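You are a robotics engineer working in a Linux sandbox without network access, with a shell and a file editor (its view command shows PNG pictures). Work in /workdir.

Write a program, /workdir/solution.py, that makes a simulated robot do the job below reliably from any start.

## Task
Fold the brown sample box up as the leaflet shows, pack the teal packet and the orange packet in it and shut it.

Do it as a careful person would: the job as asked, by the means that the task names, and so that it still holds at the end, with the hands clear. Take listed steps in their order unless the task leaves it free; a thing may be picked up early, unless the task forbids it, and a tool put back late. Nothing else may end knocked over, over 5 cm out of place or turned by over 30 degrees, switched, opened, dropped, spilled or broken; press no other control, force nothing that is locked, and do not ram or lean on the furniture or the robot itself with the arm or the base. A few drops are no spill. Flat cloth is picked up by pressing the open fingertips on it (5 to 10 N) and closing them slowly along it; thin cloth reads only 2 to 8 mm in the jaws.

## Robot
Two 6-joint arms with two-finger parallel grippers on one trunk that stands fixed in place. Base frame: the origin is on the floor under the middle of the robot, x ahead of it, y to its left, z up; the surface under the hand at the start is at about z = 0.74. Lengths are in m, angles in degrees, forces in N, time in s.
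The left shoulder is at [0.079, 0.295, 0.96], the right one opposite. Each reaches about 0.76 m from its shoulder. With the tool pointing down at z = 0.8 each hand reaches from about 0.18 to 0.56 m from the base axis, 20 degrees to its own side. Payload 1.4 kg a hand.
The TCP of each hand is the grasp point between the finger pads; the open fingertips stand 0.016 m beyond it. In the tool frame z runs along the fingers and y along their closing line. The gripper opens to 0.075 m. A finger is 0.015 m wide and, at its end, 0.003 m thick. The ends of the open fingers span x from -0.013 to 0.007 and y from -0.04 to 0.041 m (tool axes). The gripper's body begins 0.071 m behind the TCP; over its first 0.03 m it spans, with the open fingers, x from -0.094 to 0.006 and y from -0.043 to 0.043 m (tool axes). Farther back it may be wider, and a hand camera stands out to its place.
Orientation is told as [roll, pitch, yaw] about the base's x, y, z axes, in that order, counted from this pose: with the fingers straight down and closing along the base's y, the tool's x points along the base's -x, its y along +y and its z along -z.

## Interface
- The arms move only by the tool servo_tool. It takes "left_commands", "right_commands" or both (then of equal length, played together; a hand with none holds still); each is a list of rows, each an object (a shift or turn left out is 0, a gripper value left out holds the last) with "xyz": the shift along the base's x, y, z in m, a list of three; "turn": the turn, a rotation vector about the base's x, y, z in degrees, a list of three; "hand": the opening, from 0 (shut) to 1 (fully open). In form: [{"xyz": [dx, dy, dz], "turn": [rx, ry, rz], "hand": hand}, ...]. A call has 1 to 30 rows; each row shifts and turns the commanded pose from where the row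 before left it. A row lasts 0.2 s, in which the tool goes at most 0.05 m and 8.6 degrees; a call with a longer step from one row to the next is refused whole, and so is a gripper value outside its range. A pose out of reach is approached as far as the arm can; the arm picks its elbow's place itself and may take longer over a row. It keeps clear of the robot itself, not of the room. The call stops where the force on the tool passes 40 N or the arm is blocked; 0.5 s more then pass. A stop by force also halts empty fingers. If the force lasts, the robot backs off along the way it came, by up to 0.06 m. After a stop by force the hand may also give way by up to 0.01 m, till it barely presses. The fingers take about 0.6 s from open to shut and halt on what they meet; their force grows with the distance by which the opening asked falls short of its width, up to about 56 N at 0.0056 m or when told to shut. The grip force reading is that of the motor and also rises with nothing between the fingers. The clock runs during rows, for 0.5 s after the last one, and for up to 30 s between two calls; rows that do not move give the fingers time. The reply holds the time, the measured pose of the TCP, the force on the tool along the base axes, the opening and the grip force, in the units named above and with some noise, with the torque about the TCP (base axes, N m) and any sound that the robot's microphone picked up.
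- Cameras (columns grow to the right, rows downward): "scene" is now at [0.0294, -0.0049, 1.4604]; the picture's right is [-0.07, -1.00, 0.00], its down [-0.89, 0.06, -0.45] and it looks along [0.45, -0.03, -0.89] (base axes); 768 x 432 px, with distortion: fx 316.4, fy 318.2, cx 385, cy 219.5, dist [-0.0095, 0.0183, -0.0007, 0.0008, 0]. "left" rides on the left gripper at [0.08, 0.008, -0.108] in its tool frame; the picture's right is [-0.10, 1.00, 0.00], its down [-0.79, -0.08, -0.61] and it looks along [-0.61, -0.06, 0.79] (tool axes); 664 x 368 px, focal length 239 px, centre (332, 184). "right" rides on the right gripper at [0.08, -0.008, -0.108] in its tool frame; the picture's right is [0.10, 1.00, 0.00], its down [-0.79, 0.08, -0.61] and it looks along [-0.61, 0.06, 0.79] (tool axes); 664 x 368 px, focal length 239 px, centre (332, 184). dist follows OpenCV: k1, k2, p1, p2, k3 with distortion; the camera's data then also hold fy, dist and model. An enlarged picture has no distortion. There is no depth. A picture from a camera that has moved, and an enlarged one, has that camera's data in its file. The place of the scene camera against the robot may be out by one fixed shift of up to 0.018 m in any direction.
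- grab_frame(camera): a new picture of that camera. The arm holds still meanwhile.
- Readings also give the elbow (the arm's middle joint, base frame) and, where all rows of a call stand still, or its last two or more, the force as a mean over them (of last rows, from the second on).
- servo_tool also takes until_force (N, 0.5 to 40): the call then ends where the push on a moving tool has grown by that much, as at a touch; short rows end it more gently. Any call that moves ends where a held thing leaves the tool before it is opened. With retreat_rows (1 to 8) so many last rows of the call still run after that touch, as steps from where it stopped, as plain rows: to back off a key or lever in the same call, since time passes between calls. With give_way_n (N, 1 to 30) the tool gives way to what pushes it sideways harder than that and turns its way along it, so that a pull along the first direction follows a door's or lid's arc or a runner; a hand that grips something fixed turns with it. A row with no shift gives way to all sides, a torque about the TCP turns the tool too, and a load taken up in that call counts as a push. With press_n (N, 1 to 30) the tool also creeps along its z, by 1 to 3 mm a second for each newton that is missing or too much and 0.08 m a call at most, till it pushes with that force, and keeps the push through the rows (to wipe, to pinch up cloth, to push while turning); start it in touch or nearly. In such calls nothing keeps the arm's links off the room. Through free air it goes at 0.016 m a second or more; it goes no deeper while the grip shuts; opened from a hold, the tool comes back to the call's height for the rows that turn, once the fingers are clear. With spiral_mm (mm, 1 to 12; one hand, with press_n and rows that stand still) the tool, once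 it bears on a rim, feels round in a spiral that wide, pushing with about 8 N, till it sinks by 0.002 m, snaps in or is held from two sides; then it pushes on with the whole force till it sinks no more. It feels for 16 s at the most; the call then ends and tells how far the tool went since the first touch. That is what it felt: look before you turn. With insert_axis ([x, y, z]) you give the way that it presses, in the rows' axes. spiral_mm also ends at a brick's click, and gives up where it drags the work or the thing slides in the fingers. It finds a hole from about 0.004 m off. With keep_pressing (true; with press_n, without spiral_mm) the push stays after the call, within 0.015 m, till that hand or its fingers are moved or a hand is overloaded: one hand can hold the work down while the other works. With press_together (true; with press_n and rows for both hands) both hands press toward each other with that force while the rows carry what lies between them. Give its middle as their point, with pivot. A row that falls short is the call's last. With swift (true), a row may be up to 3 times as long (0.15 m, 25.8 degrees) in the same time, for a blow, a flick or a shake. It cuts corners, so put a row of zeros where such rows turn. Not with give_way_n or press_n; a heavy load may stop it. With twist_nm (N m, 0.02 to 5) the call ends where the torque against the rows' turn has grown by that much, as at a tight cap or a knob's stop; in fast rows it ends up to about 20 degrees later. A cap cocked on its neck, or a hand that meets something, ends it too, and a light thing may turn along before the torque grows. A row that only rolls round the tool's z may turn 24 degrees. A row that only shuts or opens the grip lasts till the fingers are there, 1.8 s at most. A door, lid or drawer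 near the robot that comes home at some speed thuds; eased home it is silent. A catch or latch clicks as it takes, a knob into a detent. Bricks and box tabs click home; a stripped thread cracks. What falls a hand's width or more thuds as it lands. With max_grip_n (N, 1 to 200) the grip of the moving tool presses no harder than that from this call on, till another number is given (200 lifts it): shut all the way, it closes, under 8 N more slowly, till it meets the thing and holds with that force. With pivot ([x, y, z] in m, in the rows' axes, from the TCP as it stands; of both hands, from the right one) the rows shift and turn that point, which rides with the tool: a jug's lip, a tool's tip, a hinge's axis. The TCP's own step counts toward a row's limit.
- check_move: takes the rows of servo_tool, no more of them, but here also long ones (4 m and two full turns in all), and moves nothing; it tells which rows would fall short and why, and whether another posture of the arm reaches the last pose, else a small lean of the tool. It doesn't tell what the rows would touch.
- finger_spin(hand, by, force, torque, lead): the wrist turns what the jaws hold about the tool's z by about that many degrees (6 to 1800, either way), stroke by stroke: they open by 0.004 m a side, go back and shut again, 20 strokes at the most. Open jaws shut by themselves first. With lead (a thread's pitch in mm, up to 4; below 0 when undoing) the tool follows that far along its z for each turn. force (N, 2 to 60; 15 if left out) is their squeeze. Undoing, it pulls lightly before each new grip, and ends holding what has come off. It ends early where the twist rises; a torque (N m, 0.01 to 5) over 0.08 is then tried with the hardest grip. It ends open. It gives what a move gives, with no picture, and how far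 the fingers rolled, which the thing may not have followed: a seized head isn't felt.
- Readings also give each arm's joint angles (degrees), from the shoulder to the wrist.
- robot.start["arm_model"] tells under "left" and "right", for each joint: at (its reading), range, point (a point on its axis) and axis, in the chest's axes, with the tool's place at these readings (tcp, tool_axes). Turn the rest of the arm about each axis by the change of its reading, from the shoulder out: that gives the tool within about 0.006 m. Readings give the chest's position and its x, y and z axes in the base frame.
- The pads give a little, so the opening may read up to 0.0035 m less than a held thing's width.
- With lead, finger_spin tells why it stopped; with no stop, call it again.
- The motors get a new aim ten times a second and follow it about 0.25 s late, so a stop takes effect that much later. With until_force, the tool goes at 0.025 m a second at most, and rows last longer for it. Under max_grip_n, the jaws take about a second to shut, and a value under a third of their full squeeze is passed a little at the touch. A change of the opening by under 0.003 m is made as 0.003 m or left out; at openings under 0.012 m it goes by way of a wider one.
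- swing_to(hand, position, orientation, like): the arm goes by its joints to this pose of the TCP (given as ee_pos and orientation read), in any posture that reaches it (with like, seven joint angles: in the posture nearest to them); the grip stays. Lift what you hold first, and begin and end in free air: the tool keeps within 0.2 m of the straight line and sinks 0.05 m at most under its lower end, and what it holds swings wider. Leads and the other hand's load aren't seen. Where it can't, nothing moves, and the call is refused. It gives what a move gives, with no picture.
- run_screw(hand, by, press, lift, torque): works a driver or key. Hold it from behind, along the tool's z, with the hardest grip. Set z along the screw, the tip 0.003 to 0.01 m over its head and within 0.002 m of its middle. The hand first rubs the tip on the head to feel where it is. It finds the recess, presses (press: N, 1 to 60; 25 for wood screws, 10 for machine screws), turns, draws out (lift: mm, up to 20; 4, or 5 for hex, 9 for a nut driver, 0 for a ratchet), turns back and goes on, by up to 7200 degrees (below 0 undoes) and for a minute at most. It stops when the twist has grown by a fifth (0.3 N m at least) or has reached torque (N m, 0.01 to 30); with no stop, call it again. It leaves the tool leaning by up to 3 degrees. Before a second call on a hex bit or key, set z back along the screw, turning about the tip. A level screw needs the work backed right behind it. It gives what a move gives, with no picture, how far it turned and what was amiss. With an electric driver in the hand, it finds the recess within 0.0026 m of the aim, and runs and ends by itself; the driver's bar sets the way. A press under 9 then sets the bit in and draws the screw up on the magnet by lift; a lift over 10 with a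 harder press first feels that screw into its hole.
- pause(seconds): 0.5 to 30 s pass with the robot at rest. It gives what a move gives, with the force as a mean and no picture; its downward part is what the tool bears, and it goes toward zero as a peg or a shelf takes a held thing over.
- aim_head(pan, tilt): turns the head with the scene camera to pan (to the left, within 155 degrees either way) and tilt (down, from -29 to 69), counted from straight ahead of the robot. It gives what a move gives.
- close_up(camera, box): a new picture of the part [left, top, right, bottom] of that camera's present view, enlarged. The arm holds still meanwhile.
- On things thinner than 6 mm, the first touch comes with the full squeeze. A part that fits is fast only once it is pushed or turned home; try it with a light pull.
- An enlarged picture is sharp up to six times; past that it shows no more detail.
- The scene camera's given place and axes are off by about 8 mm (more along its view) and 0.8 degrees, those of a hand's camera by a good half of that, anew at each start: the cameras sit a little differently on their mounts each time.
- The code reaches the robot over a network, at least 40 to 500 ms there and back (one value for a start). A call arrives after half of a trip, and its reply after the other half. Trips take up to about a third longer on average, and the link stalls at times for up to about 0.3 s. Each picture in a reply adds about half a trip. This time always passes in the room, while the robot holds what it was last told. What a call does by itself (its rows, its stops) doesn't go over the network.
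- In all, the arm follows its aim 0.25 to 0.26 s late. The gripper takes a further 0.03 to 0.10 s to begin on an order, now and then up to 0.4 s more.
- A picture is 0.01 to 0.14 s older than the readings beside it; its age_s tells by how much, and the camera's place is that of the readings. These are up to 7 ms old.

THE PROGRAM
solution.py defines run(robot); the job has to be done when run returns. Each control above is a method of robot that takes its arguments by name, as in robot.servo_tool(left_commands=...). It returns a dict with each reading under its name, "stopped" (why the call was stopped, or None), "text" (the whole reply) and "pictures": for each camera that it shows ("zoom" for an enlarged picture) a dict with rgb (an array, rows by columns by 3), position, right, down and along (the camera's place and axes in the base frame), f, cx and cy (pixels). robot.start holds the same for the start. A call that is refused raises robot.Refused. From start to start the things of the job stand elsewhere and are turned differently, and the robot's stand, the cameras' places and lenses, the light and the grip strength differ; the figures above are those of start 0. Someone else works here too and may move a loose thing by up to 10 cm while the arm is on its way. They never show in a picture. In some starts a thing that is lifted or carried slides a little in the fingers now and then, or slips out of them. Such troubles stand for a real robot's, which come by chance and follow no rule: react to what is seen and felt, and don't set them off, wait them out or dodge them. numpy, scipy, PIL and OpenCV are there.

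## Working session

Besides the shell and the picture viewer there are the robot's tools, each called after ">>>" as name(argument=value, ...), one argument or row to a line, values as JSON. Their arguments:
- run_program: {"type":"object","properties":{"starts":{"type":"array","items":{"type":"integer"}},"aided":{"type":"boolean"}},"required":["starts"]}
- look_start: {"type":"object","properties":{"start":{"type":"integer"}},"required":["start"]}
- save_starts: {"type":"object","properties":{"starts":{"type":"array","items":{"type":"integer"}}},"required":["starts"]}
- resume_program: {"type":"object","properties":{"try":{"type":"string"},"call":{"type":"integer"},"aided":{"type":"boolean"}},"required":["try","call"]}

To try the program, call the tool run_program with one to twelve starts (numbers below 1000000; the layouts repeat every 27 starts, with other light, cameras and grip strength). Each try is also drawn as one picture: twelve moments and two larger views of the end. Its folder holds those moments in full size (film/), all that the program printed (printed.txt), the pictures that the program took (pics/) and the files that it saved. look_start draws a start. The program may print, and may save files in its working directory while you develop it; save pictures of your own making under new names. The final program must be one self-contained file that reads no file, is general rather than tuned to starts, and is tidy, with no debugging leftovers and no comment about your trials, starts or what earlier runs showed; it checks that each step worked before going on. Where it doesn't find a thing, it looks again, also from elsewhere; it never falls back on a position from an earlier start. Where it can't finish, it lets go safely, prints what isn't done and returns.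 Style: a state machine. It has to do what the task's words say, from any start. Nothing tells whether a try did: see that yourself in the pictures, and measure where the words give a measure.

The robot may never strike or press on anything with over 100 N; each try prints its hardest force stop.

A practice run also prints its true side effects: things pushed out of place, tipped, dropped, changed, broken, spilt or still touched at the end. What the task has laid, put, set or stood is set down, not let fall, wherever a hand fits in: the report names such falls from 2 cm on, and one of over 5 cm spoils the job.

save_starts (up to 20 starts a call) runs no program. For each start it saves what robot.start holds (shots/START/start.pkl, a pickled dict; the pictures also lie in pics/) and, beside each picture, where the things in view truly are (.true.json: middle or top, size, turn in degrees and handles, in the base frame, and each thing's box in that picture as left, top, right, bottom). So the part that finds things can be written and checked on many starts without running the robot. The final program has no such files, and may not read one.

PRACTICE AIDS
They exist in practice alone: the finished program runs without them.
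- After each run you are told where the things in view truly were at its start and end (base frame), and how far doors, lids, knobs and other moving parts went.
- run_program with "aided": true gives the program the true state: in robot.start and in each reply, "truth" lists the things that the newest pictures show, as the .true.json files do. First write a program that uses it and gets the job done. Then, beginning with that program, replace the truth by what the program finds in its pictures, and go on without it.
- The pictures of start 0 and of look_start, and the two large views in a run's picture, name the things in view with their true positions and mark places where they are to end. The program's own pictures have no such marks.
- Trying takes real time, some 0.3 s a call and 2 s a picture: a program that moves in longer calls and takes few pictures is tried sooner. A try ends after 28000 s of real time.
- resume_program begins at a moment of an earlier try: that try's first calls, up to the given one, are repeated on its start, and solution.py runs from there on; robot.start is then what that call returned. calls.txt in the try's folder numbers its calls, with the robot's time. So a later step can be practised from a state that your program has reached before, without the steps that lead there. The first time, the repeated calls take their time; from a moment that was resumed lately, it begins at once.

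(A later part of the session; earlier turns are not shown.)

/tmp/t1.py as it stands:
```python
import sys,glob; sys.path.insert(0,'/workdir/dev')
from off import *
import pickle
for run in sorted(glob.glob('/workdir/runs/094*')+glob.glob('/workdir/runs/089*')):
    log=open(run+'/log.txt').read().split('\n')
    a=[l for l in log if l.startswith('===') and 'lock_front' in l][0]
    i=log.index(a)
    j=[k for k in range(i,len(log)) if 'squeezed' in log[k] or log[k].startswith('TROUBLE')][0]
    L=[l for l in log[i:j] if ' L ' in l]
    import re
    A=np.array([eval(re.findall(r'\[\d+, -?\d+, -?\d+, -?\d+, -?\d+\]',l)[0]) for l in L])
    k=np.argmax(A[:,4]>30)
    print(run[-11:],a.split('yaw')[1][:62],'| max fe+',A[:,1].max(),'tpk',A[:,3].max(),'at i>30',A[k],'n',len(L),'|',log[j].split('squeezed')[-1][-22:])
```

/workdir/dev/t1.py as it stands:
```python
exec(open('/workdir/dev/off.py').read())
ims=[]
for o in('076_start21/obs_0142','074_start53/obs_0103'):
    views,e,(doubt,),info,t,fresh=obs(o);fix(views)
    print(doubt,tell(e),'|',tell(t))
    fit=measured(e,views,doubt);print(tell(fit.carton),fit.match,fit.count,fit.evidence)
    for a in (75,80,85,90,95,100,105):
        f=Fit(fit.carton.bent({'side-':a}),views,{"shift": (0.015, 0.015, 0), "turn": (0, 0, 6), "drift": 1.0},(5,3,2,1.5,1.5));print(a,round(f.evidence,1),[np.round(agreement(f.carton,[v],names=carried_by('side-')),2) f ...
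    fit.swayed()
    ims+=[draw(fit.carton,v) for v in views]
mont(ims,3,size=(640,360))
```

```bash
cd /workdir && sed -n 420,830p src/i_job.py
```

```text
            self.rig.follow(push.arm, poses[:2])
            self.rig.settle(push.arm)
            self.unsure = {name: 30}
            self.rig.insist(push.arm, [*poses[2:], poses[-1] + -5 * MM * UP], most=0.05, within=3.5 * MM)
            self.rig.wait(min(8 * self.tries["square_wing"], 60))
            self.rig.follow(push.arm, poses[::-1], 0.3)
            self.carton = self.carton.bent({name: 93})
            self.let_go(push.arm, hold.arm)
            self.look(**{name: 8})
        return self.decide

    def bend_flap(self):
        return self.bend_on_lid(["flap"], 100, 104, 0, range(-195, 1, 15))

    def bend_lid(self):
        """Lay the back wall on the table and raise the lid from it by a wing, so that its crease gives."""
        def plan_for(carton):
            back = carton.angles["back"]
            tipped = [carton.bent({"lid": angle}).pitched(61.5, back) for angle in (back, 68, back)]
            return [carton, *tipped, carton.bent({"lid": 38, **dict.fromkeys(WINGS, 100)})]

        ways = [(pinches(arm, name, [19], end * np.array([0, 15, -15]), end * np.array([45, 30, 60, 15, 0, 75])), plan_for)
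                for arm in self.rig.arms for name, end in zip(WINGS, (1, -1))]
        arm, plan = self.prepare(ways, yaws=range(-195, 1, 15))
        self.unsure = {"lid": 30}
        self.lead(arm, *plan[1:3])
        self.rig.wait(15)
        self.lead(arm, plan[3], press=5 * MM)
        self.lead(arm, plan[4], press=MM)
        self.let_go(arm)
        self.carton = self.carton.bent({name: plan[0].angles[name] for name in WINGS})
        self.look(lid=10)
        return self.decide

    def locate(self, colour):
        """Find a packet anew, in the box or on the table."""
        for view in self.search(self.packets.get(colour, self.carton.pose).p):
            boxed, lying = boxed_at(view, colour, self.carton), find_packet(view, colour)
            if boxed is not None:
                self.packets.pop(colour, None)
                self.packed[colour] = boxed
                return
            if lying:
                self.packets[colour] = lying
                return
        raise Trouble(f"the {colour} packet is not to be seen")

    def way_onto(self, colour, packet, arm, R, carton):
        """The way down onto a packet with the tool's axes at R to it, the easier of its two frames and the rating."""
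        stroke = Stroke(arm, [(0, 0, 60, 0, 70), (0, 0, 9 - GRIP_DEPTH, 0, 70)], R)
        frames = [packet @ Pose(R=turn(UP, half)) for half in (0, 180)]
        around = self.surroundings(but=colour).plus(carton.dots())
        return stroke, *easiest(frames, lambda frame, floor: stroke.rate(frame, around, floor))

    def grips_on(self, colour, packet):
        """Each arm and tool axes by which the packet can be taken across its width."""
        return [(arm, R) for R in PACKET_GRIPS for arm in self.rig.arms
                if self.way_onto(colour, packet, arm, R, self.carton)[2] > 0.4]

    def way_in(self, carton, options, also=lambda stroke: 2.0):
        """The easiest of these strokes into the box, which may brush its side walls, and its rating."""
        walls = Obstacles(self.corner, self.things).plus(carton.dots(set(HINGES) - set(SIDES)))

        def rate(stroke, floor):
            score = stroke.rate(carton.pose, walls, floor)
            return min(score, also(stroke)) if score > floor else score

        return easiest(options, rate, 0.9)

    def draw_near(self):
        """Slide a packet that is hard to take toward the nearest place where it is easy, or make room for that."""
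        colour = min(self.packets, key=self.order.index)
        packet, around = self.packets[colour], self.surroundings(but=colour).plus(self.carton.dots())
        rest = cKDTree(around.points)

        def rate(shift, _):
            swept = np.vstack([packet(PACKET_CORNERS) + part * shift for part in (0.25, 0.5, 0.75, 1)])
            free = min(rest.query(swept)[0].min(), (swept[:, :2] - self.corner).min()) > 0.012
            return len(self.grips_on(colour, packet + 0.75 * shift)) if free else -1

        shift, count = easiest([far * toward(way) for far in steps(0.04, 0.24, 0.041) for way in range(0, 360, 20)], rate, 3)
        if count < 1:
            self.order.reverse()
            self.arrange(lambda carton: cdist(carton.corners(), [packet.p - 0.1 * ACROSS]).min() / 0.1 - 0.8)
        else:
            self.slide(self.rig.arms, packet, [(0, 0, 9)], capped(shift, 0.1), around, press=LEAN_ON)
        return self.decide

    def pack(self):
        """Take the next packet to a free half of the box, which is first put where that is easy."""
        for colour in [colour for colour in COLOURS if colour not in self.packed]:
            self.locate(colour)
        if not self.packets or set(self.packed) - self.laid:
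            return self.decide
        colour, *later = sorted(self.packets, key=self.order.index)
        grips = {colour: self.grips_on(colour, packet) for colour, packet in self.packets.items()}
        if not grips[colour]:
            return self.draw_near
        half = self.free_half(colour)

        def best(carton, colour, half):
            return self.way_in(carton, [setting_down(half, *grip) for grip in grips[colour]],
                               lambda put: self.way_onto(colour, self.packets[colour], put.arm, put.R, carton)[2])

        def rate(carton):
            score = best(carton, colour, half)[1]
            for other in later:
                score = min(score, max(0.5, best(carton, other, -half)[1])) if score > 0.5 and grips[other] else score
            return min(score, max(0.5, self.closing_team(carton)[1])) if score > 0.5 else score

        if not self.arrange(rate, yaws=range(-210, 31, 15)):
            return self.draw_near
        put = best(self.carton, colour, half)[0]
        self.pick_up(colour, *self.way_onto(colour, self.packets[colour], put.arm, put.R, self.carton)[:2])
        self.make_way(put.arm, put.sweep(self.carton.pose))
        self.bring(put.arm, put.on(self.carton.pose)[0][0])
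        self.confirm()
        self.set_down(colour, put)
        return self.decide

    def free_half(self, colour):
        """The half of the box (1 or -1 along its x) that the other packet leaves to this one."""
        taken = [place[0] for other, place in self.packed.items() if other != colour]
        return -1 if sum(taken) > 0 else 1

    def pick_up(self, colour, stroke, frame):
        """Centre the hand over a packet on the table by its own camera, and lift it."""
        arm = stroke.arm
        self.begin(stroke, frame)
        for tolerance in (25 * MM, 6 * MM):
            seen = find_packet(self.rig.view(arm.name), colour)
            if not seen or np.linalg.norm(seen.p - frame.p) > tolerance:
                raise Trouble(f"the {colour} packet is not where it was")
            frame = min((seen @ Pose(R=turn(UP, half)) for half in (0, 180)), key=lambda pose: pose.apart(frame)[1])
            self.rig.follow(arm, [stroke.on(frame)[0][0]])
            self.rig.settle(arm)
        self.lift(colour, arm, stroke.on(frame)[1][0])

    def lift(self, colour, arm, grip):
        """Go down round a packet till the fingertips touch what it lies on, rise a little, take it and raise it."""
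        self.rig.follow(arm, [grip + -13 * MM * UP], 0.2)
        self.rig.follow(arm, [grip + (arm.pose.p[2] - grip.p[2] + 5 * MM) * UP], 0.2)
        self.rig.settle(arm, 2 * MM)
        self.held[arm] = True
        if not self.rig.hold(arm, PACKET_GRIP, PACKET[0], 5 * MM):
            raise Trouble(f"the fingers did not close on the {colour} packet")
        del self.held[arm]
        self.packets.pop(colour, None)
        self.packed.pop(colour, None)
        self.laid.discard(colour)
        self.load = arm, arm.pose
        self.withdraw(arm, 0.055 * UP)

    def bring(self, arm, pose):
        """Travel with a packet in the fingers."""
        obstacles = self.obstacles(arm)
        self.travel(arm, pose, None, obstacles.plus(*(obstacles.points + 0.025 * toward(way) for way in range(0, 360, 90))))
        if abs(arm.width - PACKET[0]) > 5 * MM:
            raise Trouble("the packet has left the fingers")

    def set_down(self, colour, put):
        """Lower a packet onto the base of the box, let go and see where it lies."""
        arm, (above, inside, beside, down) = put.arm, (pose for pose, _ in put.on(self.carton.pose))
        for pose in (above, inside):
            self.rig.follow(arm, [pose], 0.3)
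            self.rig.settle(arm, 1.5 * MM)
        self.rig.follow(arm, [beside, down + -4 * MM * UP], GENTLY)
        if arm.pose.p[2] - down.p[2] > PACKET[2] or abs(arm.width - PACKET[0]) > 5 * MM:
            raise Trouble(f"the {colour} packet was not brought down to the base")
        self.rig.grip(arm, arm.width + 7 * MM)
        self.load = None
        self.laid.add(colour)
        self.rig.follow(arm, [beside, inside, above], 0.3)
        self.look()
        self.locate(colour)

    def reseat(self):
        """Take up a packet that has dropped into the box, if the fingers fit round it, and set it down properly."""
        colour = min(set(self.packed) - self.laid)
        self.laid.add(colour)
        x, y, _ = self.packed[colour] / MM
        keys = [(np.clip(x, -25, 25), np.clip(y, 3, 12), z, 0, 60) for z in (80, 19.5 - GRIP_DEPTH)]
        take, score = self.way_in(self.carton, [Stroke(arm, keys, R) for R in PACKET_GRIPS for arm in self.rig.arms])
        if abs(x) < 32 and score > FEASIBLE:
            self.begin(take, self.carton.pose)
            self.confirm()
            (above, _), (grip, _) = take.on(self.carton.pose)
            self.rig.follow(take.arm, [above])
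            self.rig.settle(take.arm)
            half = self.free_half(colour) if len(self.packed) > 1 else math.copysign(1, x)
            self.lift(colour, take.arm, grip)
            self.set_down(colour, setting_down(half, take.arm, take.R))
        return self.decide

    def closing_keys(self, carton):
        """The keys of the hand that cups the lid and back wall, and of the one that stops the box and tucks the flap.

        The second hand's inner finger guides the flap like a shoehorn while its outer finger stops the front wall.
        """
        now = Carton(Pose(), carton.angles)
        back, lid, flap = (carton.angles[name] for name in ("back", "lid", "flap"))

        def cup(back, lid, out, tilt, off=(0, 0)):
            y, z = now.bent({"back": back, "lid": lid}).on("lid", 0, 109.6 + out, -3)[1:] / MM + off + 35 * toward(tilt)[:2]
            return 0, y, z, tilt, 70

        def horn(y, z, tilt):
            return 0, *([y, z] - 9.5 * toward(tilt)[:2]), tilt, 19

        def paddle(angle, off, tilt):
            return horn(*now.bent({"back": 87, "lid": 65, "flap": angle}).on("flap", 0, 262.3, -2)[1:] / MM + off, tilt)

        stop, hold = (0, -67, 36, 48, 0), cup(89, 63, 58, -34)
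        return [(cup(back, lid, 42, -55, (40, 20)), (0, -90, 46, 48, 0)),
                (cup(back, lid, 42, -55, (12, 0)), stop),
                (cup(52, lid + 7, 40, -52), stop),
                (cup(70, lid + 16, 40, -48), stop),
                (cup(90, 56, 42, -45), stop),
                (hold, stop),
                (hold, (0, -100, 46, 48, 0)),
                (hold, paddle(flap, (-22, -6), 0)),
                (hold, paddle(flap, (-8, -9), 0)),
                (hold, paddle(70, (-3, -8), 5)),
                (hold, paddle(90, (-3, -5), 15)),
                (hold, horn(-52, 57, 24)),
                (hold, horn(-46, 52, 24)),
                (cup(89, 68, 62, -30), horn(-47, 51, 32)),
                (cup(89, 79, 62, -26), horn(-48, 50, 42)),
                (cup(89, 82, 62, -25), horn(-70, 79, 42)),
                (cup(89, 91, 62, -22), horn(-90, 80, 42)),
                (cup(89, 86, 60, -22, (15, 45)), horn(-95, 85, 42))]

    def closing_team(self, carton):
        cups, tucks = (strokes(self.rig.arms, keys) for keys in zip(*self.closing_keys(carton)))
        return best_team(cups, tucks, carton.pose, self.surroundings())

    def shut(self):
        """Bring the lid down with its wings inside, then tuck the flap in behind the front wall."""
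        cup, tuck = team = self.team_up(self.closing_team, yaws=range(-210, 31, 15))

        def go(stage, movers=team):
            self.rig.together({stroke.arm: stroke.on(self.carton.pose)[stage] for stroke in movers})
            self.rig.settle(movers[0].arm, 3 * MM)

        for stroke in team:
            self.begin(stroke, self.carton.pose)
        self.confirm()
        go(0)
        self.rig.settle(tuck.arm)
        self.unsure = LID_ASTRAY
        for stage in range(1, 6):
            go(stage)
        self.rig.wait(60)
        go(6, [tuck])
        self.carton = self.carton.bent({"back": 88, "lid": 60})
        for look in range(6):
            go(7, [tuck])
            self.watch_lid()
            excess = self.carton.gape - TUCKING_GAPE
            if excess > 4:
                self.rig.follow(cup.arm, [cup.arm.goal + -min(0.65 * excess, 6) * MM * UP], GENTLY)
            elif look:
                break
        if excess > 7:
            raise Trouble("the lid has not come down far enough")
        self.tuck_in(cup, tuck)
        go(17)
        self.held.clear()
        self.pressed = False
        self.carton = self.carton.bent(SHUT)
        self.look(back=3, lid=10)
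        if self.carton.gape > 16:
            self.unsure = LID_ASTRAY
            raise Trouble("the lid has sprung open")
        return self.decide

    def watch_lid(self, **doubt):
        self.look(back=5, lid=10, **doubt)
        self.unsure = {**LID_ASTRAY, **dict.fromkeys(WINGS, 8)}

    def tuck_in(self, cup, tuck):
        """Push the flap over the front wall and slide it down the finger, which leaves once the flap is seen inside."""
        def key(stroke, stage):
            return stroke.on(self.carton.pose)[stage][0]

        def check(lid, flap):
            self.carton = self.carton.bent({"lid": lid, "flap": flap})
            self.watch_lid(flap=20)
            if self.carton.gape > TUCKING_GAPE + 8:
                raise Trouble("the flap has caught on the finger")
            if self.carton.angles["flap"] - self.carton.gape < 30:
                raise Trouble("the flap does not hang down")

        lengthwise = [self.carton.pose.R @ ALONG, UP]
        self.rig.follow(tuck.arm, [key(tuck, stage) for stage in (8, 9, 10)], 0.25)
        push, press = self.rig.insist(tuck.arm, [key(tuck, 11), key(tuck, 12)], lengthwise, 0.04), np.zeros(3)
        check(self.carton.angles["lid"], 90)
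        for stage, lid in ((13, 66), (14, 76), (14, 78), (14, 78)):
            press = self.rig.insist(cup.arm, [key(cup, stage)], [UP], 0.045, lead=press)
            push = self.rig.insist(tuck.arm, [key(tuck, stage)], lengthwise, 0.04, lead=push)
            check(lid, 105)
            if self.carton.gape < 16:
                break
        if self.carton.gape > 19:
            raise Trouble("the flap does not slide in")
        self.rig.drive({cup.arm: cup.arm.path_through([key(cup, 15) + press / 2], 0.04),
                        tuck.arm: tuck.arm.path_through([key(tuck, 15), key(tuck, 16)], 0.04)}, 0.25)
        self.rig.insist(cup.arm, [key(cup, 16)], [UP], 0.045, 1.5 * MM, press / 2)

    def press_home(self):
        """Press on the seam between lid and front wall, which stops the fingertips where the lid is flush."""
        keys = [(0, -51, 85, 0, 40), (0, -51, 62, 0, 40)]
        ways = [Stroke(arm, keys, turn(ACROSS, lean) @ axes(-UP, toward(spin)))
                for lean in (0, 10, -10) for arm in self.rig.arms for spin in (22, -22, 158, 202)]
        stroke = feasible(best_stroke(ways, self.carton.pose, self.surroundings()), "press the lid home")
        self.begin(stroke, self.carton.pose)
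        self.confirm()
        self.rig.follow(stroke.arm, [stroke.on(self.carton.pose)[0][0]])
        self.rig.settle(stroke.arm)
        self.rig.follow(stroke.arm, [stroke.arm.goal + -(36 * MM + LEAN_ON) * UP], GENTLY)
        self.let_go(stroke.arm)
        self.pressed = True
        self.carton = self.carton.bent({"lid": 180 - self.carton.angles["back"]})
        self.look(lid=5)
        return self.decide

    def finish(self):
        """With the hands clear, see that the box stays shut."""
        for arm in self.rig.arms:
            self.stand_by(arm)
        self.rig.wait(3)
        self.look(back=3, lid=6)
        for arm in self.rig.arms:
            self.park(arm)
        return self.decide if self.lacking() else None

    def free_hands(self):
        """Set down what is held, let go and take the hands away."""
        if self.load and abs(self.load[0].width - PACKET[0]) < 5 * MM:
            arm, place = self.load
            self.withdraw(arm, max(0.0, place.p[2] + 0.07 - arm.pose.p[2]) * UP)
            with suppress(Trouble):
                self.bring(arm, place + 0.04 * UP)
            self.withdraw(arm, (place.p[2] - 3 * MM - arm.pose.p[2]) * UP)
            self.held[arm] = True
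        self.load = None
        for arm, pinch in self.held.items():
            if isinstance(pinch, Pinch) and arm.width > MM and self.carton.tilt > 2:
                with suppress(Trouble):
                    self.lead(arm, self.carton.resting(False), press=0)
        for arm in sorted(self.held, key=lambda arm: bool(self.held[arm])):
            self.let_go(arm, opening=WIDE if arm.width > 6 * MM else AJAR)
            self.withdraw(arm, 0.05 * UP)
        for arm in sorted(self.rig.arms, key=lambda arm: -arm.pose.p[2]):
            self.park(arm)

    def recover(self):
        """After trouble: free the hands and see afresh how the carton lies."""
        if not self.calibrated:
            return self.survey
        self.free_hands()
        self.reset_aims()
        doubt = {**{name: 2 for name in (LID_PARTS if self.locked else HINGES) if self.carton.angles[name] > 20}, **self.unsure}
        self.overview = self.rig.view("scene")
        self.carton = max((self.spot(guess, doubt) for guess in self.postures()), key=lambda fit: fit.evidence).carton
        for arm in self.rig.arms:
            self.stand_by(arm)
        self.look(**doubt)
        if self.locked or self.carton.angles["front"] > 75:
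            self.carton = self.carton.bent(FOLDED_FRONT)
        return self.decide

    def give_up(self):
        with suppress(Trouble):
            self.free_hands()
        undone = [state.__name__.replace("_", " ") for state in self.lacking()] if self.calibrated else ["anything"]
        print("Not done:", ", ".join(undone or ["the last check"]))

    def step(self, state):
        """Run one state, unless it has been tried too often, and return the next."""
        name = state.__name__
        self.tries[name] += 1
        if self.tries[name] > MOST_TRIES.get(name, 12):
            return self.give_up()
        try:
            following = state()
        except (Trouble, ValueError) as trouble:
            print(f"{name}: {trouble}")
            for arm in self.rig.arms:
                arm.mishaps.append(arm.joints)
            return self.recover
        if name not in MOST_TRIES:
            for arm in self.rig.arms:
                arm.mishaps.clear()
        return following


def run(robot):
    job = Job(robot)
    state = job.survey
    while state:
        state = job.step(state)
```

```bash
cd /workdir && python3 /tmp/t1.py 2>&1 | cut -c1-220; for r in 089 094; do for d in runs/${r}_start*; do echo "$d $(grep 'held 60.*s[+-]=1' $d/log.txt | grep -o 's[+-]=1[0-9]*' | tr '\n' ' ') | $(grep -B4 'held 60.*s[+-]=1' $d/log.txt | grep pinch | cut -d' ' -f4- | tr '\n' ' ')"; done; done
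```

```text
089_start41  -165.0 s+=86 fe+=88 be+=91 s-=86 fe-=92 be-=94 f=50 | max fe+ 99 tpk 98 at i>30 [90 91 90 98 43] n 27 | .4 [90.3, 79.7, 100.6]
089_start43  -166.6 s+=85 fe+=89 be+=91 s-=86 fe-=88 be-=92 f=49 | max fe+ 98 tpk 98 at i>30 [91 93 91 98 32] n 26 | 2.9 [90.1, 80.8, 99.2]
089_start44  -150.5 s+=85 fe+=89 be+=92 s-=85 fe-=92 be-=93 f=49 | max fe+ 104 tpk 96 at i>30 [ 85 103  91  56  42] n 26 | .4 [89.8, 70.4, 107.7]
089_start45  -163.1 s+=86 fe+=88 be+=91 s-=86 fe-=91 be-=91 f=49 | max fe+ 99 tpk 98 at i>30 [86 98 91 62 37] n 27 | .5 [90.2, 71.6, 108.6]
089_start46  -165.5 s+=86 fe+=86 be+=92 s-=77 fe-=76 be-=94 f=49 | max fe+ 121 tpk 96 at i>30 [ 83 110  92  54  33] n 27 | .9 [89.8, 70.4, 107.9]
089_start48  -149.8 s+=86 fe+=89 be+=91 s-=85 fe-=92 be-=89 f=45 | max fe+ 98 tpk 98 at i>30 [88 94 91 80 34] n 26 | .4 [90.1, 70.1, 107.8]
089_start51  179.1 s+=85 fe+=92 be+=90 s-=84 fe-=89 be-=90 f=48 | max fe+ 106 tpk 68 at i>30 [ 85 104  91  56  38] n 24 | .9 [90.5, 67.3, 112.4]
089_start52  164.3 s+=85 fe+=89 be+=89 s-=85 fe-=92 be-=90 f=49 | max fe+ 98 tpk 98 at i>30 [90 90 88 97 40] n 21 | .0 [89.7, 78.0, 102.1]
089_start55  -165.0 s+=86 fe+=89 be+=92 s-=86 fe-=87 be-=90 f=49 | max fe+ 97 tpk 97 at i>30 [90 89 86 84 48] n 22 | .9 [90.5, 79.6, 100.8]
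089_start56  179.3 s+=86 fe+=90 be+=91 s-=86 fe-=92 be-=95 f=49 | max fe+ 102 tpk 98 at i>30 [91 93 91 98 37] n 33 | .0 [89.8, 70.4, 107.8]
089_start57  -165.0 s+=85 fe+=88 be+=91 s-=86 fe-=89 be-=90 f=49 | max fe+ 98 tpk 98 at i>30 [90 90 90 98 37] n 27 | .5 [89.9, 70.8, 109.4]
089_start58  -160.8 s+=86 fe+=88 be+=92 s-=86 fe-=88 be-=94 f=49 | max fe+ 98 tpk 98 at i>30 [91 91 90 98 33] n 25 | .3 [89.8, 70.4, 107.6]
094_start59  -166.0 s+=85 fe+=89 be+=90 s-=86 fe-=92 be-=95 f=49 | max fe+ 102 tpk 98 at i>30 [91 91 90 98 41] n 27 | .2 [90.4, 80.3, 100.2]
094_start60  -149.3 s+=86 fe+=89 be+=91 s-=85 fe-=87 be-=89 f=49 | max fe+ 111 tpk 98 at i>30 [90 90 88 97 35] n 29 | .7 [89.7, 75.7, 104.2]
094_start61  -178.2 s+=86 fe+=89 be+=92 s-=86 fe-=92 be-=95 f=49 | max fe+ 98 tpk 98 at i>30 [90 90 88 97 38] n 25 | .0 [90.2, 72.4, 107.7]
094_start63  -150.2 s+=86 fe+=89 be+=92 s-=86 fe-=92 be-=89 f=49 | max fe+ 98 tpk 98 at i>30 [86 97 91 68 33] n 23 | .2 [90.0, 72.0, 108.2]
094_start64  -165.1 s+=85 fe+=89 be+=91 s-=84 fe-=91 be-=94 f=49 | max fe+ 101 tpk 88 at i>30 [86 95 91 63 54] n 25 | .1 [90.2, 69.7, 110.3]
094_start65  -166.0 s+=86 fe+=89 be+=91 s-=86 fe-=89 be-=93 f=49 | max fe+ 97 tpk 98 at i>30 [90 91 90 98 37] n 24 | .3 [89.6, 70.7, 106.0]
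094_start67  -179.4 s+=85 fe+=89 be+=91 s-=85 fe-=92 be-=94 f=50 | max fe+ 102 tpk 70 at i>30 [ 84 102  91  59  32] n 26 | .1 [90.1, 67.2, 112.7]
094_start73  -167.1 s+=86 fe+=87 be+=92 s-=78 fe-=77 be-=92 f=49 | max fe+ 110 tpk 40 at i>30 [ 85 107  92  37  50] n 26 | .1 [90.5, 55.1, 120.9]
094_start74  -165.7 s+=85 fe+=90 be+=91 s-=86 fe-=91 be-=91 f=45 | max fe+ 97 tpk 98 at i>30 [91 91 90 98 38] n 27 | .3 [89.7, 70.6, 107.0]
094_start76  -149.9 s+=85 fe+=88 be+=90 s-=85 fe-=93 be-=90 f=50 | max fe+ 103 tpk 98 at i>30 [91 91 88 97 32] n 21 | .5 [90.0, 70.1, 108.1]
094_start77  -167.2 s+=85 fe+=83 be+=96 s-=85 fe-=90 be-=87 f=48 b=4 | max fe+ 104 tpk 60 at i>30 [ 83 103  92  52  39] n 28 | 8.0 [70.6, 15.1, 68.0]
094_start80  -150.2 s+=86 fe+=88 be+=92 s-=85 fe-=91 be-=94 f=44 | max fe+ 98 tpk 98 at i>30 [90 90 88 98 36] n 24 | .0 [90.2, 78.5, 101.6]
runs/089_start41 s+=143 s-=143  | right side+ (33, 0, -20, 1) right side- (33, 0, 30, -1) 
runs/089_start43 s+=142 s-=144  | right side+ (33, 0, -20, 1) right side- (33, 0, 40, -1) 
runs/089_start44 s+=142 s-=143  | right side+ (33, 0, -30, 1) left side- (33, 0, 40, -1) 
runs/089_start45 s+=142 s-=144  | right side+ (33, 0, -20, 1) right side- (33, 0, 40, -1) 
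runs/089_start46 s+=142 s-=142  | right side+ (33, 0, -20, 1) left side- (33, 0, 40, -1) 
runs/089_start48 s-=142 s+=143  | left side- (28, 0, 30, -1) right side+ (33, 0, -30, 1) 
runs/089_start51 s+=142 s-=141  | right side+ (33, 0, -30, 1) left side- (28, 0, 30, -1) 
runs/089_start52 s-=142 s+=142  | left side- (28, 0, 20, -1) right side+ (23, 0, -30, 1) 
runs/089_start55 s+=143 s-=144  | right side+ (28, 0, 0, 1) right side- (28, 0, 20, -1) 
runs/089_start56 s+=143 s-=143  | right side+ (33, 0, -10, 1) right side- (28, 0, 20, -1) 
runs/089_start57 s+=142 s-=145  | right side+ (33, 0, -20, 1) right side- (33, 0, 30, -1) 
runs/089_start58 s-=144 s+=143  | right side- (28, 0, -10, 1) right side+ (28, 0, -20, 1) 
runs/094_start59 s+=143 s-=144  | right side+ (28, 0, -20, 1) right side- (33, 0, 40, -1) 
runs/094_start60 s+=143 s-=142  | right side+ (23, 0, -10, 1) right side- (28, 0, 20, -1) 
runs/094_start61 s+=142 s-=144  | right side+ (33, 0, -20, 1) right side- (33, 0, 40, -1) 
runs/094_start63 s+=143 s-=143  | right side+ (33, 0, -10, 1) right side- (28, 0, 30, -1) 
runs/094_start64 s+=142 s-=141  | right side+ (33, 0, -30, 1) left side- (33, 0, 40, -1) 
runs/094_start65 s+=143 s-=144  | right side+ (23, 0, 0, 1) right side- (28, 0, 20, -1) 
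runs/094_start67 s+=142 s-=142  | right side+ (33, 0, -40, 1) left side- (33, 0, 40, -1) 
runs/094_start73 s+=143 s-=142  | right side+ (33, 0, -20, 1) left side- (33, 0, 40, -1) 
runs/094_start74 s+=142 s-=145  | right side+ (28, 0, -20, 1) right side- (33, 0, 40, -1) 
runs/094_start76 s+=142 s-=142  | right side+ (33, 0, -30, 1) left side- (33, 0, 40, -1) 
runs/094_start77 s-=143 s+=142  | right side- (28, 0, -20, 1) right side+ (28, 0, -20, 1) 
runs/094_start80 s-=142 s+=143  | right side- (28, 0, -30, 1) right side+ (28, 0, -30, 1) 
```

```bash
cd /workdir && sed -n 1,90p src/b_arm.py; grep -n " L \|squeezed\|TROUBLE\|=== " runs/094_start77/log.txt | sed -n '/lock_front/,$p' | head -70 | cut -c1-170
```

```text
# ---------------------------------------------------------------- the arms

UPPER_ARM, FOREARM, WRIST, ELBOW_SET = 0.264, 0.25225, 0.074, 103.755
WRIST_IN_TOOL = np.array([-0.044, 0.0, -0.16625])
LOWEST = np.array([-120, -88, 14, -88, -88, -118.0])
HIGHEST = np.array([120, 118, 175, 88, 88, 118.0])
INSIDE = np.array([0.5, 0.5, 11, 0.5, 0.5, 0.5])
DRAWING_IN = np.array([0, -0.49, 1, -0.51, 0, 0])
FRICTION_LAG = np.array([0.25, 0.85, 0.55, 0.5, 0.5, 0.35])
GREATEST_LAG = 2.8
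STIFFNESS = np.array([75, 75, 80, 14, 12, 10.0])
LINK_RADII = np.array([42, 46, 60, 72, 56, 46, 42, 42, 50, 44, 36, 40, 40]) * MM
BALL = np.array([unit(v) for v in itertools.product((-1, 0, 1), repeat=3) if any(v)])
TIP = 16 * MM
WIDE = 75 * MM


class Solid:
    """A convex piece of the hand, from rectangles (z, x from, x to, y from, y to) in mm along the tool."""

    def __init__(self, *sections):
        self.corners = np.array([[x, y, z] for z, x0, x1, y0, y1 in sections
                                 for x in (x0, x1) for y in (y0, y1)]) * MM
        self.planes = np.unique(ConvexHull(self.corners).equations.round(6), axis=0)
        self.skin = np.unique(np.vstack([steps(a, b, 12 * MM) for a, b in itertools.combinations(self.corners, 2)
                                         if (np.abs(np.array([a, b]) @ self.planes[:, :3].T + self.planes[:, 3])
                                             < 1e-5).all(0).sum() > 1]).round(4), axis=0)

    def gap(self, points):
        return (self.planes[:, :3] @ points.T + self.planes[:, 3:]).max(0).min(initial=1.0)


FINGER = [Solid((16, -5, 7, 0, 3), (-19, -38, 7, 0, 15.7)), Solid((-19, -38, 7, 0, 15.7), (-71, -94, 7, 0, 35))]
BODY = [Solid((-71, -94, 6, -43, 43), (-101, -94, 6, -43, 43)),
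        Solid((-101, -94, -12, -31, 31), (-118, -94, -12, -31, 31)),
        Solid((-118, -75, -13, -31, 31), (-200, -75, -13, -31, 31)),
        Solid((-90, 62, 100, -24, 24), (-130, 62, 100, -24, 24)),
        Solid((-105, -13, 70, -16, 16), (-130, -13, 70, -16, 16))]
FINGER_SKIN, BODY_SKIN = (np.vstack([solid.skin for solid in solids]) for solids in (FINGER, BODY))


def hand_skin(pose, opening):
    finger = FINGER_SKIN + [0, opening / 2, 0]
    return pose(np.vstack([finger, finger * [1, -1, 1], BODY_SKIN]))


def hand_gaps(pose, opening, points):
    """How far the points keep from the fingers and from the rest of the hand."""
    local = (points - pose.p) @ pose.R
    local = local[(np.abs(local - [0, 0, -0.09]) < [0.14, 0.11, 0.15]).all(1)]
    beside = np.column_stack([local[:, 0], np.abs(local[:, 1]) - opening / 2, local[:, 2]])
    return min(solid.gap(beside) for solid in FINGER), min(solid.gap(local) for solid in BODY)


def tips_at(point, R):
    """The tool pose that has the middle of the fingertips at the point."""
    return Pose(point, R).back(TIP)


def spare(joints):
    """Degrees left to the nearest joint limit, or millimetres to a stretch at which forces read far too high."""
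    if joints is None:
        return -99.0
    return min((joints - LOWEST).min(), (HIGHEST - joints).min(), 64.5 * math.radians(joints[2] - LOWEST[2]) ** 2 - 5)


def bounded(joints):
    """These joints brought inside their limits, with the arm drawn in if it is stretched."""
    return np.clip(joints + max(0.0, (LOWEST + INSIDE - joints)[2]) * DRAWING_IN, LOWEST + INSIDE, HIGHEST - INSIDE)


def rows_between(start, end):
    shift, spin = end.p - start.p, np.degrees(twist_of(end.R @ start.R.T))
    count = 1 + int(max(np.linalg.norm(shift) / 0.048, np.linalg.norm(spin) / 8.4))
    return [{"xyz": (shift / count).tolist(), "turn": (spin / count).tolist()} for _ in range(count)]


class Arm:
    """One arm: its kinematics, the errors found in its readings, and what it was last told.

    Joints (degrees) are azimuth, shoulder, elbow, wrist pitch, wrist side and roll, as they read.
    Poses are true ones unless they are called read.
    """

    def __init__(self, name, reply):
        self.name = name
        self.side = 1 if name == "left" else -1
        self.foot = np.array([0.06, 0.3 * self.side, 0.96])
115:=== 459 t=934 real=1279 lock_front (383,-144) yaw -167.2 s+=85 fe+=83 be+=96 s-=85 fe-=90 be-=87 f=48 b=4
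121: [491] L [0 0] l [  -2 -180   68] [   0 -182   68] [85, 83, 48, 1, 0] [ 0  1 -2] 4
122: [492] L [0 0] l [   1 -182   28] [   2 -184   28] [85, 83, 48, 1, 0] [-1 -1  2] 4
123: [493] L [0 0] l [   0 -181   29] [   1 -184   28] [85, 83, 48, 1, 0] [0 0 2] 4
124: [494] L [0 0] l [   0 -170   47] [   1 -171   48] [85, 83, 48, 1, 0] [ 0 -1 -3] 4
125: [495] L [0 0] l [   0 -151   65] [   2 -151   66] [84, 83, 51, 1, 0] [  1 -10  -1] 4
126: [496] L [0 0] l [   0 -130   77] [   1 -128   77] [84, 85, 64, 1, 1] [ 1 -5 -1] 4
127: [497] L [0 0] l [   0 -107   82] [   1 -102   82] [84, 87, 78, 3, 2] [ 1 -7  0] 3
128: [498] L [0 0] l [  0 -80  86] [  1 -75  85] [84, 90, 90, 4, 3] [ 0 -9 -1] 5
129: [499] L [0 0] l [  0 -76  83] [  1 -65  81] [84, 91, 91, 7, 5] [  1 -10   1] 3
130: [500] L [0 0] l [  0 -75  82] [  1 -57  79] [84, 91, 91, 9, 6] [  1 -13   1] 2
131: [501] L [0 0] l [  0 -73  82] [  1 -51  79] [84, 95, 91, 11, 8] [  2 -18   1] 2
132: [502] L [0 0] l [  0 -68  78] [  1 -39  73] [84, 104, 92, 21, 11] [  1 -15   3] 1
133: [503] L [0 0] l [  0 -61  76] [  1 -32  71] [84, 104, 92, 37, 11] [  0 -14   3] 2
134: [504] L [0 0] l [  0 -53  70] [  0 -27  64] [84, 104, 92, 53, 11] [  1 -12   2] 0
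135: [505] L [0 0] l [  1 -49  63] [  0 -26  53] [83, 104, 92, 60, 16] [-1  1  6] 0
136: [506] L [0 0] l [  1 -49  56] [ -1 -28  39] [83, 103, 92, 52, 39] [-1  7 10] 0
137: [507] L [0 0] l [  1 -49  55] [ -2 -29  30] [84, 103, 92, 53, 40] [-1  5 12] 0
138: [508] L [0 0] l [  2 -49  54] [ -3 -30  24] [84, 103, 92, 54, 41] [-1  6 14] 0
139: [509] L [0 0] l [  2 -49  52] [ -4 -32   9] [84, 103, 92, 53, 44] [-2  4 17] 0
140: [510] L [0 0] l [  3 -50  50] [ -6 -33  -2] [85, 102, 91, 52, 46] [-3  3 19] 0
141: [511] L [0 0] l [  3 -36  45] [ -6 -37  -4] [85, 102, 91, 49, 54] [-2  2 11] 0
142: [512] L [0 0] l [ -1 -41  18] [ -8 -49  -5] [86, 89, 84, 49, 74] [  1 -11   4] 0
143: [513] L [0 0] l [ -1 -41   5] [ -7 -53  -6] [86, 89, 83, 42, 81] [ 2 -8  1] 0
144: [514] L [ 0 -1] l [ -3 -56   6] [ -6 -57   5] [85, 86, 68, 31, 61] [ 0 -3 -1] 0
145: [515] L [ 0 -1] l [ -2 -56  16] [ -4 -54  17] [85, 86, 66, 31, 58] [ 0 -5 -2] 4
146: [516] L [ 0 -1] l [ -1 -52  27] [ -2 -49  27] [85, 86, 65, 29, 53] [-1 -9 -1] 9
148: [518] L [ 0 -1] l [ -1 -52  21] [  0 -47  22] [85, 87, 70, 16, 64] [-2  7  1] 5
150: [520] L [ 0 -1] l [ -1 -55  15] [  0 -49  14] [85, 87, 71, 17, 66] [-1  1  1] 3
152: [523] squeezed 0.0095 0.0403 28.0 [70.6, 15.1, 68.0]
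153: [526] squeezed 0.0095 0.0403 27.1 [67.2, 16.9, 68.8]
154: [529] squeezed 0.0095 0.0403 27.3 [64.5, 16.8, 68.5]
155: [532] squeezed 0.0 0.0403 27.5 [71.1, 16.6, 68.5]
156:TROUBLE [532] lock_front: the inner wall did not fold down ['pinch_walls']
160:=== 532 t=1046 real=1438 recover (378,-145) yaw -136.1 s+=85 fe+=87 be+=96 s-=86 fe-=89 be-=87 f=71 t=17 i=68
162:=== 547 t=1077 real=1475 lock_front (389,-156) yaw -136.2 s+=85 fe+=83 be+=96 s-=86 fe-=89 be-=87 f=53 t=28 i=52 b=3
164: [561] L [0 0] l [  1 -92  68] [  0 -92  68] [85, 83, 53, 28, 52] [ 0  3 -3] 3
165: [562] L [0 0] l [ -1 -69  39] [ -1 -69  37] [84, 84, 58, 32, 59] [ 0 -7  4] 0
166: [563] L [0 0] l [  1 -64  44] [  1 -64  42] [84, 83, 53, 29, 52] [ 0 -7  1] 1
167: [564] L [0 0] l [ -1 -58  50] [  0 -56  50] [84, 83, 53, 29, 52] [ 0 -3 -1] 2
168: [565] L [0 0] l [  1 -50  54] [  1 -44  56] [84, 84, 60, 29, 52] [ 0 -8  1] 5
169: [566] L [0 0] l [  0 -42  53] [  0 -30  60] [83, 87, 74, 29, 52] [  0 -10   1] 5
170: [567] L [0 0] l [  0 -37  57] [  0 -25  65] [83, 88, 81, 29, 52] [ 0 -8 -1] 7
171: [568] L [0 0] l [  0 -32  54] [  0 -21  59] [83, 88, 80, 29, 52] [ 0 -9  0] 9
172: [569] L [0 0] l [  1 -32  47] [  0 -21  47] [83, 87, 78, 29, 52] [ -1 -12  -2] 9
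174: [571] L [0 0] l [  1 -53  31] [  0 -50  27] [83, 86, 69, 23, 87] [ 1 -8  0] 5
176: [573] L [0 0] l [  1 -53  24] [  0 -47  22] [83, 90, 72, 22, 87] [ -1 -10   0] 2
178: [575] L [0 0] l [  2 -53  20] [  0 -49  14] [84, 90, 73, 22, 88] [0 4 5] 0
179: [576] L [0 0] l [  1 -53  20] [  0 -49   6] [84, 90, 73, 22, 88] [-1 10  6] 0
180: [577] L [0 0] l [  2 -54  18] [  0 -49  -1] [85, 87, 72, 23, 91] [0 7 7] 0
182: [580] squeezed 0.0095 0.0475 29.2 [71.8, 15.6, 98.2]
183: [583] squeezed 0.0095 0.0475 29.1 [71.7, 15.4, 98.3]
184: [586] squeezed 0.0095 0.0475 29.1 [70.8, 15.4, 98.3]
185: [589] squeezed 0.0 0.0475 29.2 [71.7, 15.4, 98.7]
186:TROUBLE [589] lock_front: the inner wall did not fold down ['pinch_walls']
190:=== 589 t=1131 real=1555 recover (389,-157) yaw -136.0 be+=96 be-=87
192:=== 604 t=1165 real=1593 lock_front (393,-161) yaw -136.2 s+=85 fe+=84 be+=96 s-=86 fe-=89 be-=87 f=53 t=22 i=54 b=2
194: [620] L [0 0] l [ -1 -92  68] [  0 -92  69] [85, 84, 52, 22, 54] [ 0  0 -2] 2
195: [621] L [0 0] l [  1 -69  38] [  1 -69  37] [85, 84, 52, 22, 54] [ 0 -5  5] 2
196: [622] L [0 0] l [  0 -63  44] [  0 -63  43] [85, 84, 52, 22, 54] [ 0 -3 -4] 2
197: [623] L [0 0] l [  0 -56  51] [  0 -56  50] [85, 84, 52, 22, 54] [ 1 -4  0] 3
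198: [624] L [0 0] l [  1 -51  52] [  0 -46  55] [85, 84, 56, 22, 54] [-1 -6  1] 5
199: [625] L [0 0] l [  0 -48  54] [ -2 -41  59] [84, 84, 59, 22, 54] [ 0 -7  1] 5
200: [626] L [0 0] l [  0 -42  55] [ -2 -30  62] [84, 86, 72, 22, 54] [  0 -10   0] 6
201: [627] L [0 0] l [  0 -37  56] [ -2 -24  65] [83, 88, 79, 22, 54] [ 1 -9  0] 6
202: [628] L [0 0] l [  0 -33  55] [ -2 -21  60] [83, 88, 78, 22, 54] [  0 -14  -1] 9
203: [629] L [0 0] l [  0 -32  46] [ -1 -20  48] [83, 87, 77, 22, 54] [0 0 0] 7
205: [631] L [0 0] l [  1 -54  30] [  0 -50  27] [83, 86, 70, 22, 84] [1 2 0] 3
207: [633] L [0 0] l [  0 -54  24] [  0 -47  22] [83, 86, 72, 22, 84] [  0 -18   1] 1
209: [635] L [0 0] l [  1 -56  22] [  0 -49  14] [83, 86, 70, 24, 86] [1 8 3] 0
```

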